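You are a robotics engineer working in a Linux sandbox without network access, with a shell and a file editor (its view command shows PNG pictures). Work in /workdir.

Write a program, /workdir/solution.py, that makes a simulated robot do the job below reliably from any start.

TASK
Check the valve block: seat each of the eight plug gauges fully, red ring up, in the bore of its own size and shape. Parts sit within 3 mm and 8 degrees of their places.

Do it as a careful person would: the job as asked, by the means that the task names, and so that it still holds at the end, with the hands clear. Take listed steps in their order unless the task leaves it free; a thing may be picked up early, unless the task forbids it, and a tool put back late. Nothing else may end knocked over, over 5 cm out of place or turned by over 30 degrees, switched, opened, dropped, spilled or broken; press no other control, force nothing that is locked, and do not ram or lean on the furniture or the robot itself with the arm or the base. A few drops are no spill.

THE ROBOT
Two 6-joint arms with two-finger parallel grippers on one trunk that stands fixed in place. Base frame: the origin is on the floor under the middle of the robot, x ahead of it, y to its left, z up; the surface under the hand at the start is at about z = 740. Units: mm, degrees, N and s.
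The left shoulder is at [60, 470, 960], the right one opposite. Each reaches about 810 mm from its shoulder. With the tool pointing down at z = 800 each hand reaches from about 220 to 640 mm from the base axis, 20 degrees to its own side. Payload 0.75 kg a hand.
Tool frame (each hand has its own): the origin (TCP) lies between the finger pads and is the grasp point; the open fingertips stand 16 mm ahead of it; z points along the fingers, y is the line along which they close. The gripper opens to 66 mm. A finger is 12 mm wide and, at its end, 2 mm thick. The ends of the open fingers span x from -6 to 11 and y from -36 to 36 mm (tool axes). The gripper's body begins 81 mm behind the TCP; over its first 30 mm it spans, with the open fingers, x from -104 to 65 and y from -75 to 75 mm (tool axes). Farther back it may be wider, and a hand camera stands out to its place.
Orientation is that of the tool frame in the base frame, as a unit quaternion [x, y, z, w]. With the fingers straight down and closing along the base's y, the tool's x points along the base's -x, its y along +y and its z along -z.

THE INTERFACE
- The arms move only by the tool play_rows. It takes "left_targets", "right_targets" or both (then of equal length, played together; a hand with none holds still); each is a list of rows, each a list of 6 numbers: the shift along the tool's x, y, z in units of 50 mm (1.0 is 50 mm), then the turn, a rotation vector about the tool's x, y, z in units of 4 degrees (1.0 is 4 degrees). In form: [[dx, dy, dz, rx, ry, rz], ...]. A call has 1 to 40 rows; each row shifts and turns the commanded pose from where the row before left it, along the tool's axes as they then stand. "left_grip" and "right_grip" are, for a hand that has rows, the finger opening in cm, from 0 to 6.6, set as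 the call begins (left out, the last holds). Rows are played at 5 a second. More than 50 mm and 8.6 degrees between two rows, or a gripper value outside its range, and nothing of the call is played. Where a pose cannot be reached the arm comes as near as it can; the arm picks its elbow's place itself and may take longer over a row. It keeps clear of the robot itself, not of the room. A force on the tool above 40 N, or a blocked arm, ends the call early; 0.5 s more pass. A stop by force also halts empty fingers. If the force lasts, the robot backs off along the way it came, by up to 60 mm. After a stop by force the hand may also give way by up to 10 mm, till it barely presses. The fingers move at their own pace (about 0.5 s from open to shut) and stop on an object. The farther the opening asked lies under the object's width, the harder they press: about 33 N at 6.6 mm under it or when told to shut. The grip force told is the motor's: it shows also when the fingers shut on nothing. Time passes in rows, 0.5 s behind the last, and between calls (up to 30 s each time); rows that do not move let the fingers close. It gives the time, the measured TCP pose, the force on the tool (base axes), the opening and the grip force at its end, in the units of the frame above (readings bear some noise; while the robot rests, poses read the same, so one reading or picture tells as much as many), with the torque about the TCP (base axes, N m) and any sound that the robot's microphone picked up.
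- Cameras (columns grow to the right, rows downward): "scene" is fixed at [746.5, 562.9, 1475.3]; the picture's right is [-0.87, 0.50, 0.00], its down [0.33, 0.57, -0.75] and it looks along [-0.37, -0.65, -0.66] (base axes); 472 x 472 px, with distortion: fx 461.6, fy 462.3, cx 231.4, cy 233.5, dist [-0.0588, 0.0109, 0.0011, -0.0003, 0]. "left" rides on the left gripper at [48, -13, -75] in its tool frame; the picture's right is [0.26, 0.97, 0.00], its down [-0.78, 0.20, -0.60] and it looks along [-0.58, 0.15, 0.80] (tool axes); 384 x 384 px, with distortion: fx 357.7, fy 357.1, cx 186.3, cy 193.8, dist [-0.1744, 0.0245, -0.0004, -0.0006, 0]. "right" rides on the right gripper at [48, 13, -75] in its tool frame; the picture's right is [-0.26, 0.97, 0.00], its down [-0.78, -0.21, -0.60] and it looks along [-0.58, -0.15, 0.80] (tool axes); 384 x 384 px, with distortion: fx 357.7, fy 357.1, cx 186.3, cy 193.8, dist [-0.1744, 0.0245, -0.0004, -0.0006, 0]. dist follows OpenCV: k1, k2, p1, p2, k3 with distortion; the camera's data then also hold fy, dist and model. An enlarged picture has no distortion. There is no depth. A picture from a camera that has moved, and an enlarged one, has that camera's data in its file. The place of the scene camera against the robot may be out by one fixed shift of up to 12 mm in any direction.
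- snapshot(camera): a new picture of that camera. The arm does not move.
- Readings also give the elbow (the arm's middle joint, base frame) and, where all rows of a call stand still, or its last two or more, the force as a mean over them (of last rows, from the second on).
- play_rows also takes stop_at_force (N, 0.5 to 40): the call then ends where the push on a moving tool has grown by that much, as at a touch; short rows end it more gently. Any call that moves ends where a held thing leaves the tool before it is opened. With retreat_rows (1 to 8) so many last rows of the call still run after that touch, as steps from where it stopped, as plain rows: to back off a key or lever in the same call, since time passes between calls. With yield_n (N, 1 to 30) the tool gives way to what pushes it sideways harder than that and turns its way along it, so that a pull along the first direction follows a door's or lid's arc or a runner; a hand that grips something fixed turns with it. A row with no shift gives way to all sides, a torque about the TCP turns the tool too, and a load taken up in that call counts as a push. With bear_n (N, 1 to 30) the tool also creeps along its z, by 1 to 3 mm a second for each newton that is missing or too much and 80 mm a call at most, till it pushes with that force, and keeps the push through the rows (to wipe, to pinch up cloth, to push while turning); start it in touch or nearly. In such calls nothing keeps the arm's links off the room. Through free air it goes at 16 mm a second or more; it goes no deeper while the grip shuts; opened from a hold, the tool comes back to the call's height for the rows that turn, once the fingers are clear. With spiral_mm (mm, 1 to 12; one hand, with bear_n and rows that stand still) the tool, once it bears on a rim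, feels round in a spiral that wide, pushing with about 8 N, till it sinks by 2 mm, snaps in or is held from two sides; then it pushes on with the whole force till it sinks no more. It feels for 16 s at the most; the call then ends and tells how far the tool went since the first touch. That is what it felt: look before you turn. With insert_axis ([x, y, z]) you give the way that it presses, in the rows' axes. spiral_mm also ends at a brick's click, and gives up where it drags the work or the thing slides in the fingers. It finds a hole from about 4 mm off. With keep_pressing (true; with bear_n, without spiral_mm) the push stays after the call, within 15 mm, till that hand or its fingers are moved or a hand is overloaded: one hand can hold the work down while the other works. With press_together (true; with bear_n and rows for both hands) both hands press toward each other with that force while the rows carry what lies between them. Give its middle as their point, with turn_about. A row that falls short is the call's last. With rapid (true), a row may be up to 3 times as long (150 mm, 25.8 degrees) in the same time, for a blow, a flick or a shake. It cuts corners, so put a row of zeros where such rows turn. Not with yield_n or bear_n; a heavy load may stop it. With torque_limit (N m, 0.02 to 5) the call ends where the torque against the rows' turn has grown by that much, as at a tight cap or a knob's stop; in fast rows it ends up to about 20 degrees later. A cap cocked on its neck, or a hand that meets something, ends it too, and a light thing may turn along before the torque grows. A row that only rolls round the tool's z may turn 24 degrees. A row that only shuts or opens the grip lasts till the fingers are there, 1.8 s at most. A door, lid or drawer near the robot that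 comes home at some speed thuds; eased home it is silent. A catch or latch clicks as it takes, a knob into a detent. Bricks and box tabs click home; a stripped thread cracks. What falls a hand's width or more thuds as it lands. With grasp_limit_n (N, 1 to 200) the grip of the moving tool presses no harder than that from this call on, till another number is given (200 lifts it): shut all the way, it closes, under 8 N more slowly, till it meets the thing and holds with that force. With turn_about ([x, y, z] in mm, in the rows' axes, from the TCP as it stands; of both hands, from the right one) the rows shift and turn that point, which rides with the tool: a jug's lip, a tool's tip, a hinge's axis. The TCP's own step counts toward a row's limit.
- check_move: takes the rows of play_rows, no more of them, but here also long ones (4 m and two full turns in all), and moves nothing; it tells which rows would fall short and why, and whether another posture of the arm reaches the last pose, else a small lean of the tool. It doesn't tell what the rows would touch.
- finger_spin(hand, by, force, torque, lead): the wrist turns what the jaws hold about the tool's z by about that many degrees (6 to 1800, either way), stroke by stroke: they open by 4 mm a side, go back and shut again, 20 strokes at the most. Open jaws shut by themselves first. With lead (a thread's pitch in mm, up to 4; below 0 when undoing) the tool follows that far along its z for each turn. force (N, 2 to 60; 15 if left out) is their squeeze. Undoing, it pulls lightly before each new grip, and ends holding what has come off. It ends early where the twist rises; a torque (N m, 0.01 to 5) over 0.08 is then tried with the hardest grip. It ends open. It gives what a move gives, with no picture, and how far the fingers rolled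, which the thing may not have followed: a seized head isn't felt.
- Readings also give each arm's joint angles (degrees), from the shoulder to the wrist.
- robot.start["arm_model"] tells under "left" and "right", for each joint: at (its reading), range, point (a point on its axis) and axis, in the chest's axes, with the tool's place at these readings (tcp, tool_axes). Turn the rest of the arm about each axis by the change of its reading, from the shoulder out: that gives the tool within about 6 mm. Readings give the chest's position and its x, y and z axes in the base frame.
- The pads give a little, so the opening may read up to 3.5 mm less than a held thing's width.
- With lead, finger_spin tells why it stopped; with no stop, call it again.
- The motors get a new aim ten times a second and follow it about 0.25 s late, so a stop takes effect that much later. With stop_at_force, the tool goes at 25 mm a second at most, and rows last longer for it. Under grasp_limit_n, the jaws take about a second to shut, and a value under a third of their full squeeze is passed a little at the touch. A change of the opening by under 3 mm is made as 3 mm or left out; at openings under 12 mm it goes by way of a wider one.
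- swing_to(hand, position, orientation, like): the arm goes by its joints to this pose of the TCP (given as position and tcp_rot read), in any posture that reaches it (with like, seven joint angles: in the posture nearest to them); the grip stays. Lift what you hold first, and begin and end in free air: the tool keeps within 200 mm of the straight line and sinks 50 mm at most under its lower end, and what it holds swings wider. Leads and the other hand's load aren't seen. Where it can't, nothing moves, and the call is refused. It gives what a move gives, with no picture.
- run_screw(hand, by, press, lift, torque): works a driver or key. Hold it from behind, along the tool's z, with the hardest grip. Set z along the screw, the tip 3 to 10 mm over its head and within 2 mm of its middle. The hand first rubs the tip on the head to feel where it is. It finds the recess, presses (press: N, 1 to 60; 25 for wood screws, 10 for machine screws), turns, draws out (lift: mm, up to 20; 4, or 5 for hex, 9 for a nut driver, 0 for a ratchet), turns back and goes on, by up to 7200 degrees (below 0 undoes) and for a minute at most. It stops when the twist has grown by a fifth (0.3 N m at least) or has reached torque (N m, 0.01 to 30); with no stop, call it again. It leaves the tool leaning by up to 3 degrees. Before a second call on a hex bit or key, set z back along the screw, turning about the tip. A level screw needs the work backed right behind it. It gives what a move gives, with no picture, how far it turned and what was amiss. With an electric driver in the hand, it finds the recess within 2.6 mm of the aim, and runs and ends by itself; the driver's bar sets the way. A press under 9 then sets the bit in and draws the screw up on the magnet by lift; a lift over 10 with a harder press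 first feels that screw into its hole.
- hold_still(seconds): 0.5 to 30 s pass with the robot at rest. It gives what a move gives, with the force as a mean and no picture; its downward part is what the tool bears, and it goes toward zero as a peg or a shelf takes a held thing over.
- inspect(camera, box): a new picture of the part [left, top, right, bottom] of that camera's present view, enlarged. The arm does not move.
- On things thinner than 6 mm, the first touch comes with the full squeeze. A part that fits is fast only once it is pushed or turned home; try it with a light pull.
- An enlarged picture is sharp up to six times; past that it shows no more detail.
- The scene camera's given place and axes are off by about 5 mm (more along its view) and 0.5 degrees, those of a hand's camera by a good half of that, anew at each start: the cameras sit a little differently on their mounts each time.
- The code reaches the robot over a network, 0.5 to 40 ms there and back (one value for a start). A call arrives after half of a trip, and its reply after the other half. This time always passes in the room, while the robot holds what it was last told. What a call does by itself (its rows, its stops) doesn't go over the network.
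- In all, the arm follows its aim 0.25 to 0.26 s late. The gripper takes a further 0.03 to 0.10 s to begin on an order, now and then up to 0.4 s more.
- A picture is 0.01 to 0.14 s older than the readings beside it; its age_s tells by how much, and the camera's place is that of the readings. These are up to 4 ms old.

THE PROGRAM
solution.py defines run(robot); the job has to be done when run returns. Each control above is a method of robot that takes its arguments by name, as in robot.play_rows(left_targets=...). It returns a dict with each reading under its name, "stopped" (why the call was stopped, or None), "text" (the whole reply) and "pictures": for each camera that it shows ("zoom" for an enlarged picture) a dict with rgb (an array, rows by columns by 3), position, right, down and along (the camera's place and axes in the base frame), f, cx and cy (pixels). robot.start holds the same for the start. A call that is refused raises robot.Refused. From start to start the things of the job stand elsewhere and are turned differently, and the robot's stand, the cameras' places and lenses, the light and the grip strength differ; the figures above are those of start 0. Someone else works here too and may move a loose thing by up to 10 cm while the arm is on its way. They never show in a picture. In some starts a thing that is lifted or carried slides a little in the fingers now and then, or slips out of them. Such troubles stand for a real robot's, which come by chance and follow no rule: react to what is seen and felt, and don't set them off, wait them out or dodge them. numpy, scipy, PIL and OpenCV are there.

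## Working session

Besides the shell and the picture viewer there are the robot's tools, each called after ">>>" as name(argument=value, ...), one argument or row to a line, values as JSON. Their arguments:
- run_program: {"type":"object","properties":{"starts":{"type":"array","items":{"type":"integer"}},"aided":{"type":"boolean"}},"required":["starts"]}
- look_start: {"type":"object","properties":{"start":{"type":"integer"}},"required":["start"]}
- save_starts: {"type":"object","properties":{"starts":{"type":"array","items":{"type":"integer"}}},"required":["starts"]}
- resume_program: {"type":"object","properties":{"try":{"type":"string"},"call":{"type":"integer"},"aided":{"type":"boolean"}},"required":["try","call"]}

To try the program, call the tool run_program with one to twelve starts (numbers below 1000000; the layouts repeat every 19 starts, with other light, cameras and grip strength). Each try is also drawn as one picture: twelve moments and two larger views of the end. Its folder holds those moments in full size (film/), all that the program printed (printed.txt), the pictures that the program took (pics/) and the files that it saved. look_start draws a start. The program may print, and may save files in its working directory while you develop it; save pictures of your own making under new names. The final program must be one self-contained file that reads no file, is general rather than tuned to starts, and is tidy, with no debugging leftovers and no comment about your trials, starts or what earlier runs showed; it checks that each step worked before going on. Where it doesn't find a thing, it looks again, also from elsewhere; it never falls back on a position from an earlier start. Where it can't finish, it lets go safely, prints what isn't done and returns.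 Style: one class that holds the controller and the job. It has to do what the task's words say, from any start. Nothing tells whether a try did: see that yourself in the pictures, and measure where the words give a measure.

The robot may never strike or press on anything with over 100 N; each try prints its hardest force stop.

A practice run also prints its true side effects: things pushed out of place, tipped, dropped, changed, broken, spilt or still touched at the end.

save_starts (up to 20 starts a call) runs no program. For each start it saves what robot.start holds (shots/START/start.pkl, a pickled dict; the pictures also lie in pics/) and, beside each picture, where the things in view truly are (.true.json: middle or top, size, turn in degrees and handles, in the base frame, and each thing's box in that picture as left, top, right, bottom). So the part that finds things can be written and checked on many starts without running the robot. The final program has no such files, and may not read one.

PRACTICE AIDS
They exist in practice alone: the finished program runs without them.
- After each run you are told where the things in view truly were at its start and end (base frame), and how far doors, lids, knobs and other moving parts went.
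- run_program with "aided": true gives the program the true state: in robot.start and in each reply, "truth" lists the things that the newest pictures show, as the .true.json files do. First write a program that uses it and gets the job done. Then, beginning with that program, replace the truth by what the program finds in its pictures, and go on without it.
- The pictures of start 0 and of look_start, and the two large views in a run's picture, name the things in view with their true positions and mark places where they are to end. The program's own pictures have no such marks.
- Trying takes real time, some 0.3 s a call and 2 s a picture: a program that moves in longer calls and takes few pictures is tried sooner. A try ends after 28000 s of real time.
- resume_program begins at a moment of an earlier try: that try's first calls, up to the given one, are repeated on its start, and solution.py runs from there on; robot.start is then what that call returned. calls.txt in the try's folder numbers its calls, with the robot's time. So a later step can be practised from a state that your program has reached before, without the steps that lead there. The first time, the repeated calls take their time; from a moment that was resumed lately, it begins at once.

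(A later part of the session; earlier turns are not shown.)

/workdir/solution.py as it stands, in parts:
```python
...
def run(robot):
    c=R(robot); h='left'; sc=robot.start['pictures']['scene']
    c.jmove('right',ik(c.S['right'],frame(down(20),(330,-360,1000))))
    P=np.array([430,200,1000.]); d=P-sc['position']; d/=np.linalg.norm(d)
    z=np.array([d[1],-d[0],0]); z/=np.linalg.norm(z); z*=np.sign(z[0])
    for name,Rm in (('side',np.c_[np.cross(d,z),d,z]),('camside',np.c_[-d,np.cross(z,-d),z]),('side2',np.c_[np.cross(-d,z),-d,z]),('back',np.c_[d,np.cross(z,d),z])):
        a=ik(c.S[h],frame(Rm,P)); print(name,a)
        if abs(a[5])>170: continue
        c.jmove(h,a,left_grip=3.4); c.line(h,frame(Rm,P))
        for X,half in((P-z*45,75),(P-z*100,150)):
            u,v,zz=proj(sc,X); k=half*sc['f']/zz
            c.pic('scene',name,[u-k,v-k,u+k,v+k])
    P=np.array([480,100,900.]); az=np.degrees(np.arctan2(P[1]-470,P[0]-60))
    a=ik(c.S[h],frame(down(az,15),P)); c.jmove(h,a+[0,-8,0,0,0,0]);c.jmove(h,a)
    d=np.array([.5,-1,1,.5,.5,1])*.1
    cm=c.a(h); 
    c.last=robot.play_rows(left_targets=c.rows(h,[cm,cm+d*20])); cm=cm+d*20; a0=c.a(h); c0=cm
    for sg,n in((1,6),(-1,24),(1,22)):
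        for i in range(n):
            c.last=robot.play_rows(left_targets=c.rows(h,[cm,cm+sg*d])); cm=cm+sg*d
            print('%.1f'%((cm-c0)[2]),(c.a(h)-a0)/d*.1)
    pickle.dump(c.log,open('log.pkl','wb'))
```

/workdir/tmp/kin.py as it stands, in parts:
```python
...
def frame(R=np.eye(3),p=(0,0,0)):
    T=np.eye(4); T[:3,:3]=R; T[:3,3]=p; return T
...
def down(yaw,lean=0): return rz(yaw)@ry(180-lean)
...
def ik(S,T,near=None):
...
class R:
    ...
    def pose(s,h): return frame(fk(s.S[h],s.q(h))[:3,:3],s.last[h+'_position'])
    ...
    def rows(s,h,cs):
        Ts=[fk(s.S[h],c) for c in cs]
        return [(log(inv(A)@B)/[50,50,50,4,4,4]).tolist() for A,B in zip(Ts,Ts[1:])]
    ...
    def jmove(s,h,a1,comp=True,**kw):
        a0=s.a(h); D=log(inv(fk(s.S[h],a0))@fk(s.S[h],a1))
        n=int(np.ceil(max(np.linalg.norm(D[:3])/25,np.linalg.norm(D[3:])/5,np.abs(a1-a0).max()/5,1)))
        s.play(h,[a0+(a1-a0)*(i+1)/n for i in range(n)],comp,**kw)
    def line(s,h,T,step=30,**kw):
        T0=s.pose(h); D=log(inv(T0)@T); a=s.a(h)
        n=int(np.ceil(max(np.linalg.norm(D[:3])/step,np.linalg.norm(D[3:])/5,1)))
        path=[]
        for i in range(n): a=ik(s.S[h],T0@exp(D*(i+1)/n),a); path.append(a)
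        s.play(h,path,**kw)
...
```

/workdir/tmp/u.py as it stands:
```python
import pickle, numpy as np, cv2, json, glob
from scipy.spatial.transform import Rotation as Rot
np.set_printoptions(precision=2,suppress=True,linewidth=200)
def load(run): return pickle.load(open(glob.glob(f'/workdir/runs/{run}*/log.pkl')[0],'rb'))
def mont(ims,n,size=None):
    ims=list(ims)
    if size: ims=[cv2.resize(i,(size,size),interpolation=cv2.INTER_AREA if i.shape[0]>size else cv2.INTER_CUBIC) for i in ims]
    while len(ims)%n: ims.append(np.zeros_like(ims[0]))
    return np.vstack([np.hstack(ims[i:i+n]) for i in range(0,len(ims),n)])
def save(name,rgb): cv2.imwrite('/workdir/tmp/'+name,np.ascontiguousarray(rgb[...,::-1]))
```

>>> run_program(
  starts=[15],
)

```text
start 15: the program crashed; ended at 10 s after 5 calls; force stops 0; side effects: none; picture: runs/009_start15/film.png
truly, at the start (base frame, mm): square plug gauge middle [545.0, 162.0, 781.0], turned -93.0 degrees; small round plug gauge middle [625.0, 190.0, 781.0], turned 82.0 degrees; triangle plug gauge middle [325.0, 2.0, 781.0], turned -72.0 degrees; large round plug gauge middle [350.0, 141.0, 781.0], turned -178.0 degrees; medium round plug gauge middle [347.0, 58.0, 781.0], turned -31.0 degrees; flat plug gauge middle [291.0, -67.0, 781.0], turned -121.0 degrees; hexagon plug gauge middle [640.0, 120.0, 781.0], turned 100.0 degrees; half round plug gauge middle [500.0, -122.0, 781.0], turned -66.0 degrees; gauge holder middle [458.0, 243.0, 748.0], turned -90.0 degrees; gauge holder middle [458.0, -67.0, 748.0], turned -90.0 degrees; brown mailer right inner wall middle [390.0, 470.0, 741.0], turned to 0.0 degrees (shut 90.0, open 0.0); valve block middle [448.0, 88.0, 753.0], turned -90.0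 degrees; brown mailer right wall top middle [390.0, 497.0, 741.0], turned to 0.0 degrees (shut 90.0, open 0.0); gauge block case middle [553.0, 428.0, 752.0], turned -4.0 degrees; brown mailer right outer wall middle [390.0, 525.0, 741.0], turned to -0.0 degrees (shut 90.0, open 0.0); brown mailer right front ear middle [314.0, 531.0, 741.0], turned to -0.0 degrees (shut 90.0, open 0.0)
truly, at the end (base frame, mm): square plug gauge middle [545.0, 162.0, 781.0], turned -93.0 degrees; small round plug gauge middle [625.0, 190.0, 781.0], turned 82.0 degrees; triangle plug gauge middle [325.0, 2.0, 781.0], turned -72.0 degrees; large round plug gauge middle [350.0, 141.0, 781.0], turned -178.0 degrees; medium round plug gauge middle [347.0, 58.0, 781.0], turned -31.0 degrees; flat plug gauge middle [291.0, -67.0, 781.0], turned -121.0 degrees; hexagon plug gauge middle [640.0, 120.0, 781.0], turned 100.0 degrees; half round plug gauge middle [500.0, -122.0, 781.0], turned -66.0 degrees; gauge holder middle [458.0, 243.0, 748.0], turned -90.0 degrees; valve block middle [448.0, 88.0, 753.0], turned -90.0 degrees; gauge holder middle [458.0, -67.0, 748.0], turned -90.0 degrees; gauge block case middle [553.0, 428.0, 752.0], turned -4.0 degrees; brown mailer right inner wall middle [390.0, 470.0, 741.0], turned to 0.0 degrees (shut 90.0, open 0.0); brown mailer right wall top middle [390.0, 497.0, 741.0], turned to 0.0 degrees (shut 90.0, open 0.0); vee block middle [758.0, 68.0, 757.0], turned -86.0 degrees; brown mailer right outer wall middle [390.0, 525.0, 741.0], turned to -0.0 degrees (shut 90.0, open 0.0)
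truly, parts that move: brown mailer right inner wall turns from 90 (shut) to 0 (open) degrees: 0 at the start, 0 to 0 on the way, 0 at the end; brown mailer right wall top turns from 90 (shut) to 0 (open) degrees: 0 at the start, 0 to 0 on the way, 0 at the end; brown mailer right outer wall turns from 90 (shut) to 0 (open) degrees: -0 at the start, -0 to -0 on the way, -0 at the end; brown mailer right front ear turns from 90 (shut) to 0 (open) degrees: -0 at the start, -0 to -0 on the way, -0 at the end; brown mailer right back ear turns from 90 (shut) to 0 (open) degrees: 0 at the start, 0 to 0 on the way, 0 at the end
side [ -61.96   27.94  103.13   88.66   91.53 -169.12]
Traceback (most recent call last):
  File "solution.py", line 77, in run
    c.pic('scene',name,[u-k,v-k,u+k,v+k])
    ~~~~~^^^^^^^^^^^^^^^^^^^^^^^^^^^^^^^^
  File "solution.py", line 60, in pic
    r=s.robot.inspect(camera=h,box=[int(v) for v in box])
Refused: -11 is not a number from 0 to 472
```

```bash
cd /workdir; sed -i 's/P=np.array(\[430,200,1000.\])/P=np.array([490,130,965.])/; s/box=\[int(v) for v in box\]/box=[int(np.clip(v,0,472)) for v in box]/' solution.py; sed -i 's/box=\[int(v) for v in box\]/box=[int(np.clip(v,0,472)) for v in box]/' tmp/kin.py
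python3 - <<'EOF'
s=open('/workdir/solution.py').read()
s=s.replace("""        c.jmove(h,a,left_grip=3.4); c.line(h,frame(Rm,P))""","""        up=ik(c.S[h],frame(Rm,P+[0,0,60]))
        if name!='side': c.line(h,frame(c.pose(h)[:3,:3],P+[0,0,60]))
        c.jmove(h,up,left_grip=3.4); c.line(h,frame(Rm,P))""")
s=s.replace("    P=np.array([480,100,900.])","    c.line(h,frame(c.pose(h)[:3,:3],P+[0,0,60])); c.jmove(h,ik(c.S[h],frame(down(-40),P+[-50,0,0])))\n    P=np.array([480,100,900.])")
open('/workdir/solution.py','w').write(s)
EOF
```

```text
(no output)
```

>>> run_program(
  starts=[15],
  aided=true,
)

```text
start 15: the program crashed; ended at 26 s after 17 calls; force stops 0; side effects: none; picture: runs/010_start15/film.png
truly, at the start (base frame, mm): square plug gauge middle [545.0, 162.0, 781.0], turned -93.0 degrees; small round plug gauge middle [625.0, 190.0, 781.0], turned 82.0 degrees; triangle plug gauge middle [325.0, 2.0, 781.0], turned -72.0 degrees; large round plug gauge middle [350.0, 141.0, 781.0], turned -178.0 degrees; medium round plug gauge middle [347.0, 58.0, 781.0], turned -31.0 degrees; flat plug gauge middle [291.0, -67.0, 781.0], turned -121.0 degrees; hexagon plug gauge middle [640.0, 120.0, 781.0], turned 100.0 degrees; half round plug gauge middle [500.0, -122.0, 781.0], turned -66.0 degrees; gauge holder middle [458.0, 243.0, 748.0], turned -90.0 degrees; gauge holder middle [458.0, -67.0, 748.0], turned -90.0 degrees; brown mailer right inner wall middle [390.0, 470.0, 741.0], turned to 0.0 degrees (shut 90.0, open 0.0); valve block middle [448.0, 88.0, 753.0], turned -90.0 degrees; brown mailer right wall top middle [390.0, 497.0, 741.0], turned to 0.0 degrees (shut 90.0, open 0.0); gauge block case middle [553.0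, 428.0, 752.0], turned -4.0 degrees; brown mailer right outer wall middle [390.0, 525.0, 741.0], turned to -0.0 degrees (shut 90.0, open 0.0); brown mailer right front ear middle [314.0, 531.0, 741.0], turned to -0.0 degrees (shut 90.0, open 0.0)
truly, at the end (base frame, mm): square plug gauge middle [545.0, 162.0, 781.0], turned -93.0 degrees; small round plug gauge middle [625.0, 190.0, 781.0], turned 82.0 degrees; triangle plug gauge middle [325.0, 2.0, 781.0], turned -72.0 degrees; large round plug gauge middle [350.0, 141.0, 781.0], turned -178.0 degrees; medium round plug gauge middle [347.0, 58.0, 781.0], turned -31.0 degrees; flat plug gauge middle [291.0, -67.0, 781.0], turned -121.0 degrees; hexagon plug gauge middle [640.0, 120.0, 781.0], turned 100.0 degrees; half round plug gauge middle [500.0, -122.0, 781.0], turned -66.0 degrees; valve block middle [448.0, 88.0, 753.0], turned -90.0 degrees; gauge holder middle [458.0, 243.0, 748.0], turned -90.0 degrees; gauge holder middle [458.0, -67.0, 748.0], turned -90.0 degrees; vee block middle [758.0, 68.0, 757.0], turned -86.0 degrees; vee block middle [763.0, -22.0, 757.0], turned -97.0 degrees; gauge block case middle [553.0, 428.0, 752.0], turned -4.0 degrees
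truly, parts that move: brown mailer right inner wall turns from 90 (shut) to 0 (open) degrees: 0 at the start, 0 to 0 on the way, 0 at the end; brown mailer right wall top turns from 90 (shut) to 0 (open) degrees: 0 at the start, 0 to 0 on the way, 0 at the end; brown mailer right outer wall turns from 90 (shut) to 0 (open) degrees: -0 at the start, -0 to -0 on the way, -0 at the end; brown mailer right front ear turns from 90 (shut) to 0 (open) degrees: -0 at the start, -0 to -0 on the way, -0 at the end; brown mailer right back ear turns from 90 (shut) to 0 (open) degrees: 0 at the start, 0 to 0 on the way, 0 at the end
side [-59.69  44.72  78.93 -88.82 -88.23  11.63]
camside [-59.69  44.72  78.93 -88.82 -88.23 -78.37]
side2 [ -59.69   44.72   78.93  -88.82  -88.23 -168.37]
back [-59.69  44.72  78.93 -88.82 -88.23 101.63]
Traceback (most recent call last):
  File "solution.py", line 76, in run
    c.jmove(h,up,left_grip=3.4); c.line(h,frame(Rm,P))
    ~~~~~~~^^^^^^^^^^^^^^^^^^^^
  File "solution.py", line 52, in jmove
    s.play(h,[a0+(a1-a0)*(i+1)/n for i in range(n)],comp,**kw)
    ~~~~~~^^^^^^^^^^^^^^^^^^^^^^^^^^^^^^^^^^^^^^^^^^^^^^^^^^^^
  File "solution.py", line 48, in play
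    s.last=s.robot.play_rows(**{h+'_targets':s.rows(h,cs)},**kw)
           ~~~~~~~~~~~~~~~~~^^^^^^^^^^^^^^^^^^^^^^^^^^^^^^^^^^^^
Refused: the rows must be a list of 1 to 40 entries
```

```bash
cd /workdir; python3 - <<'EOF'
for f in ('/workdir/solution.py','/workdir/tmp/kin.py'):
    s=open(f).read()
    s=s.replace("        s.last=s.robot.play_rows(**{h+'_targets':s.rows(h,cs)},**kw)","        rows=s.rows(h,cs)\n        for i in range(0,len(rows),40): s.last=s.robot.play_rows(**{h+'_targets':rows[i:i+40]},**kw)")
    open(f,'w').write(s)
EOF
```

```text
(no output)
```

>>> run_program(
  starts=[15],
  aided=true,
)

```text
start 15: the program ran to its end; ended at 89 s after 78 calls; force stops 0; side effects: none; picture: runs/011_start15/film.png
truly, at the start (base frame, mm): square plug gauge middle [545.0, 162.0, 781.0], turned -93.0 degrees; small round plug gauge middle [625.0, 190.0, 781.0], turned 82.0 degrees; triangle plug gauge middle [325.0, 2.0, 781.0], turned -72.0 degrees; large round plug gauge middle [350.0, 141.0, 781.0], turned -178.0 degrees; medium round plug gauge middle [347.0, 58.0, 781.0], turned -31.0 degrees; flat plug gauge middle [291.0, -67.0, 781.0], turned -121.0 degrees; hexagon plug gauge middle [640.0, 120.0, 781.0], turned 100.0 degrees; half round plug gauge middle [500.0, -122.0, 781.0], turned -66.0 degrees; gauge holder middle [458.0, 243.0, 748.0], turned -90.0 degrees; gauge holder middle [458.0, -67.0, 748.0], turned -90.0 degrees; brown mailer right inner wall middle [390.0, 470.0, 741.0], turned to 0.0 degrees (shut 90.0, open 0.0); valve block middle [448.0, 88.0, 753.0], turned -90.0 degrees; brown mailer right wall top middle [390.0, 497.0, 741.0], turned to 0.0 degrees (shut 90.0, open 0.0); gauge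 block case middle [553.0, 428.0, 752.0], turned -4.0 degrees; brown mailer right outer wall middle [390.0, 525.0, 741.0], turned to -0.0 degrees (shut 90.0, open 0.0); brown mailer right front ear middle [314.0, 531.0, 741.0], turned to -0.0 degrees (shut 90.0, open 0.0)
truly, at the end (base frame, mm): square plug gauge middle [545.0, 162.0, 781.0], turned -93.0 degrees; small round plug gauge middle [625.0, 190.0, 781.0], turned 82.0 degrees; triangle plug gauge middle [325.0, 2.0, 781.0], turned -72.0 degrees; large round plug gauge middle [350.0, 141.0, 781.0], turned -178.0 degrees; medium round plug gauge middle [347.0, 58.0, 781.0], turned -31.0 degrees; flat plug gauge middle [291.0, -67.0, 781.0], turned -121.0 degrees; hexagon plug gauge middle [640.0, 120.0, 781.0], turned 100.0 degrees; half round plug gauge middle [500.0, -122.0, 781.0], turned -66.0 degrees; valve block middle [448.0, 88.0, 753.0], turned -90.0 degrees; gauge holder middle [458.0, 243.0, 748.0], turned -90.0 degrees; gauge holder middle [458.0, -67.0, 748.0], turned -90.0 degrees; vee block middle [758.0, 68.0, 757.0], turned -86.0 degrees; vee block middle [763.0, -22.0, 757.0], turned -97.0 degrees; gauge block case middle [553.0, 428.0, 752.0], turned -4.0 degrees; setting ring middle [851.0, 129.0, 748.0], turned -86.0 degrees; brown mailer right inner wall middle [390.0, 470.0, 741.0], turned to 0.0 degrees (shut 90.0, open 0.0)
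truly, parts that move: brown mailer right inner wall turns from 90 (shut) to 0 (open) degrees: 0 at the start, 0 to 0 on the way, 0 at the end; brown mailer right wall top turns from 90 (shut) to 0 (open) degrees: 0 at the start, 0 to 0 on the way, 0 at the end; brown mailer right outer wall turns from 90 (shut) to 0 (open) degrees: -0 at the start, -0 to -0 on the way, -0 at the end; brown mailer right front ear turns from 90 (shut) to 0 (open) degrees: -0 at the start, -0 to -0 on the way, -0 at the end; brown mailer right back ear turns from 90 (shut) to 0 (open) degrees: 0 at the start, 0 to 0 on the way, 0 at the end
side [-59.69  44.72  78.93 -88.82 -88.23  11.63]
camside [-59.69  44.72  78.93 -88.82 -88.23 -78.37]
side2 [ -59.69   44.72   78.93  -88.82  -88.23 -168.37]
back [-59.69  44.72  78.93 -88.82 -88.23 101.63]
0.1 [0.01 0.22 0.24 0.6  0.17 0.41]
0.2 [ 0.07  0.39  0.44  0.58 -0.1   0.54]
0.3 [ 0.11  0.4   0.45  0.57 -0.09  0.56]
0.4 [ 0.25  0.68  0.74  0.59 -0.11  0.62]
0.5 [0.36 0.65 0.67 0.55 0.17 0.79]
0.6 [0.42 0.9  1.06 1.   0.27 0.71]
0.5 [0.42 0.89 1.04 0.99 0.51 0.71]
0.4 [0.43 0.96 1.13 0.99 0.46 0.71]
0.3 [0.44 0.95 1.08 0.99 0.54 0.72]
0.2 [0.42 0.92 0.79 1.   1.07 0.71]
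0.1 [0.44 0.95 0.82 0.79 0.67 0.72]
0.0 [0.45 0.93 0.71 0.78 0.83 0.73]
-0.1 [0.46 0.96 0.57 0.78 0.78 0.73]
-0.2 [ 0.43  0.87  0.44 -0.01  0.46  0.72]
-0.3 [ 0.41  0.94  0.55 -0.   -0.03  0.5 ]
-0.4 [0.39 0.9  0.37 0.   0.26 0.49]
-0.5 [0.38 0.93 0.36 0.01 0.14 0.49]
-0.6 [0.4  0.91 0.04 0.   0.14 0.3 ]
-0.7 [ 0.32  0.79 -0.13 -0.03  0.23  0.26]
-0.8 [ 0.16  0.67 -0.24 -0.05  0.02  0.19]
-0.9 [ 0.03  0.43 -0.6  -0.01  0.45  0.12]
-1.0 [ 0.    0.51 -0.46 -0.4  -0.66 -0.3 ]
-1.1 [-0.02  0.47 -0.43 -0.39 -0.8  -0.41]
-1.2 [-0.2   0.2  -0.58 -0.46 -0.63 -0.39]
-1.3 [-0.45  0.23 -0.58 -0.38 -0.79 -0.63]
-1.4 [-0.5   0.04 -0.8  -0.43 -0.52 -0.65]
-1.5 [-0.69 -0.04 -0.89 -0.43 -0.31 -0.74]
-1.6 [-0.66 -0.02 -0.77 -1.44 -1.49 -0.62]
-1.7 [-0.68 -0.03 -0.79 -1.43 -1.47 -0.73]
-1.8 [-0.71 -0.35 -1.15 -1.42 -1.19 -0.75]
-1.7 [-0.72 -0.33 -1.14 -1.42 -1.38 -0.75]
-1.6 [-0.73 -0.34 -1.17 -1.42 -1.36 -0.76]
-1.5 [-0.73 -0.34 -1.17 -1.42 -1.36 -0.76]
-1.4 [-0.77 -0.35 -1.16 -1.21 -1.38 -0.78]
-1.3 [-0.77 -0.35 -1.16 -1.21 -1.38 -0.78]
-1.2 [-0.71 -0.44 -1.19 -1.22 -0.9  -0.75]
-1.1 [-0.69 -0.37 -0.94 -1.23 -1.05 -0.74]
-1.0 [-0.71 -0.35 -0.77 -0.42 -0.56 -0.75]
-0.9 [-0.74 -0.42 -0.87 -0.02 -0.3  -0.76]
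-0.8 [-0.72 -0.37 -0.78 -0.02 -0.58 -0.76]
-0.7 [-0.74 -0.32 -0.49 -0.02 -0.85 -0.67]
-0.6 [-0.69 -0.32 -0.5  -0.43 -0.65 -0.14]
-0.5 [-0.55 -0.3  -0.48 -0.41 -0.64 -0.07]
-0.4 [-0.28 -0.18 -0.24 -0.43 -0.67  0.07]
-0.3 [-0.3  -0.04  0.02  0.37 -0.92  0.05]
-0.2 [-0.3  -0.08 -0.21  0.37  0.24  0.06]
-0.1 [-0.11  0.03 -0.14  0.17  0.12  0.15]
0.0 [-0.08  0.17 -0.03  0.17  0.19  0.17]
0.1 [ 0.2   0.4   0.54  0.35 -0.48  0.41]
0.2 [0.12 0.3  0.28 0.57 1.04 0.37]
0.3 [0.14 0.32 0.29 0.56 1.05 0.38]
0.4 [0.28 0.49 0.53 0.98 0.91 0.75]
```

```bash
cd /workdir/tmp; tail -5 ../runs/011_start15/calls.txt | cut -c1-400; python3 -c "
from u import *
from kin import *
L=load('011_start15')
ims=[]
for e in L[1:]:
    p=e[1]['pictures']['zoom']; im=(255*(p['rgb']/255.)**.6).astype(np.uint8)
    ims.append(im)
save('z.png',mont([ims[i] for i in (0,2,4,1,3,7)],3,560))
"
```

```text
74 85.7 s play_rows
75 86.5 s play_rows
76 87.2 s play_rows
77 87.9 s play_rows
78 88.8 s play_rows
```

View /workdir/tmp/z.png

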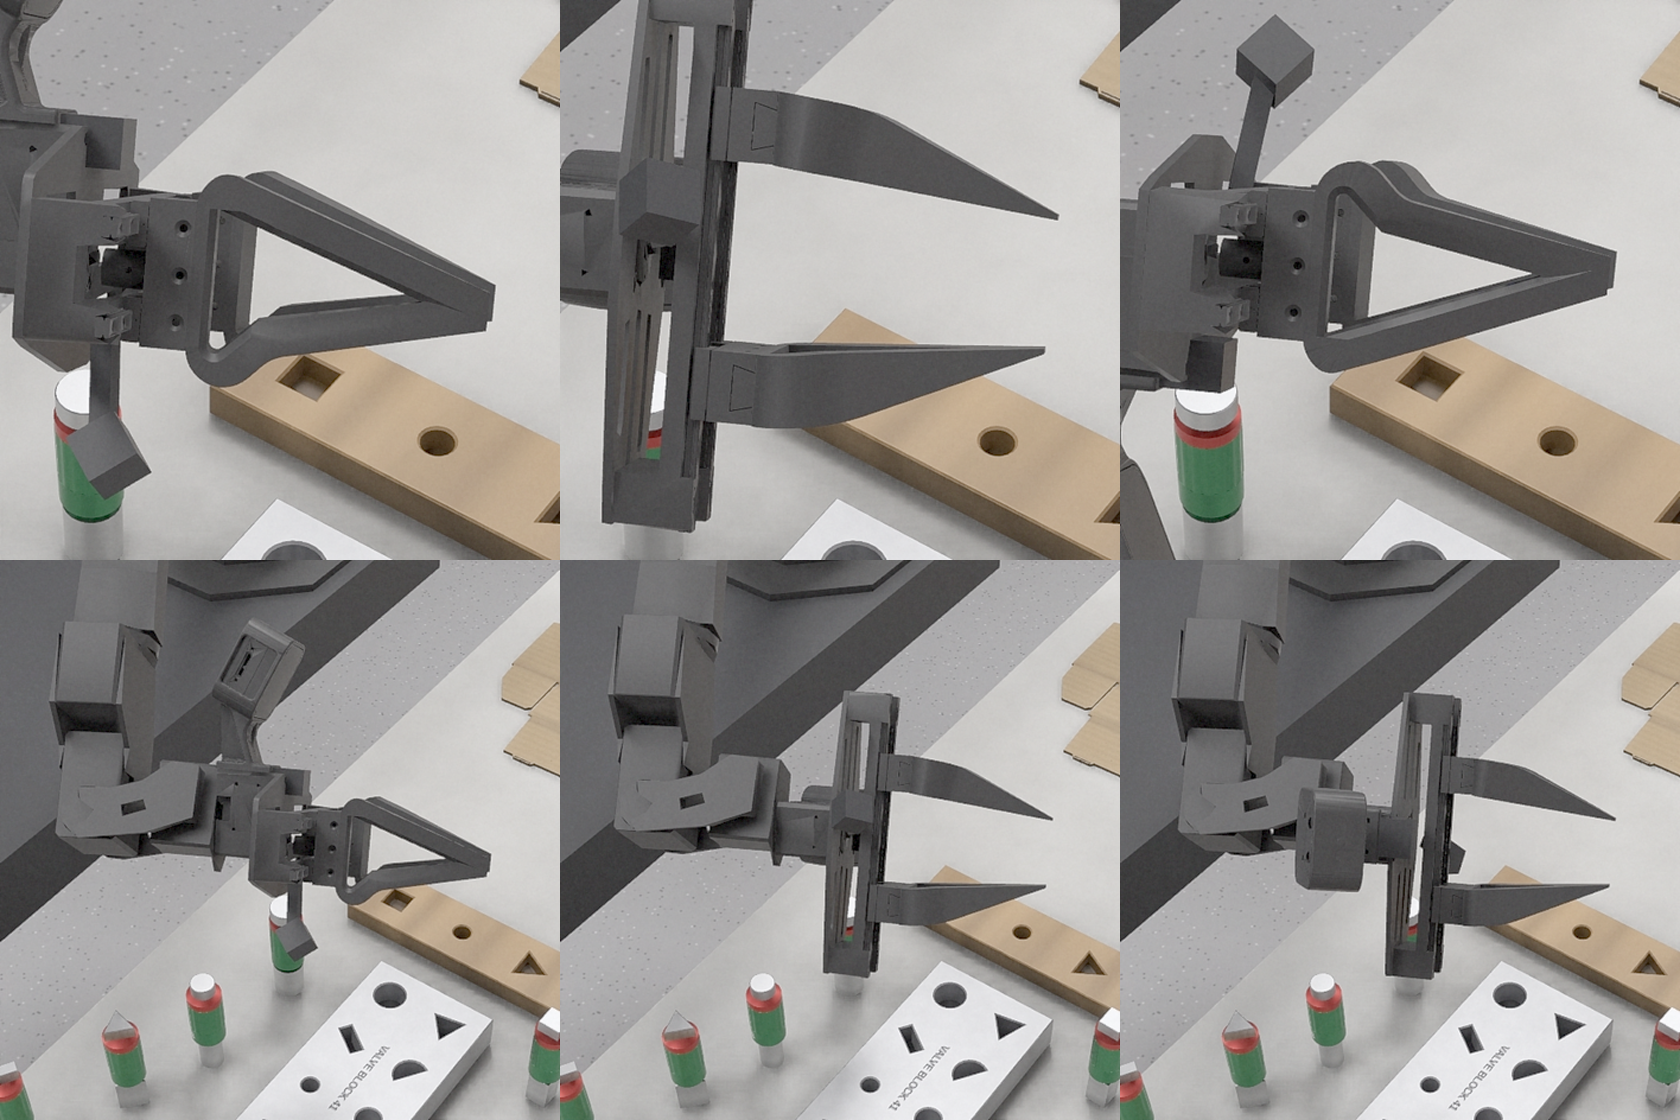

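```bash
cd /workdir/tmp; python3 -c "
from u import *
L=load('005_start7')
print([e[0] for e in L])
ims=[e[1]['pictures']['zoom']['rgb'] for e in L if 'plug' in e[0] or e[0] in('square','small round','triangle','large round','medium round','flat','hexagon','half round')]
print(len(ims)); p=L[-1][1]['pictures']['zoom']; print(p['f'],p['along'])
save('z.png',mont([i[:,100:372] for i in ims],4).repeat(1,0))
im=mont([cv2.resize(i[:,120:352],None,fx=1.6,fy=1.6,interpolation=cv2.INTER_CUBIC) for i in ims],4); save('z.png',im)
"
```

```text
['start', 'square plug gauge', 'small round plug gauge', 'triangle plug gauge', 'large round plug gauge', 'medium round plug gauge', 'flat plug gauge', 'hexagon plug gauge', 'half round plug gauge', 'block', 'block_a', 'block_b']
8
2800.7 [-0.3   0.42 -0.86]
```

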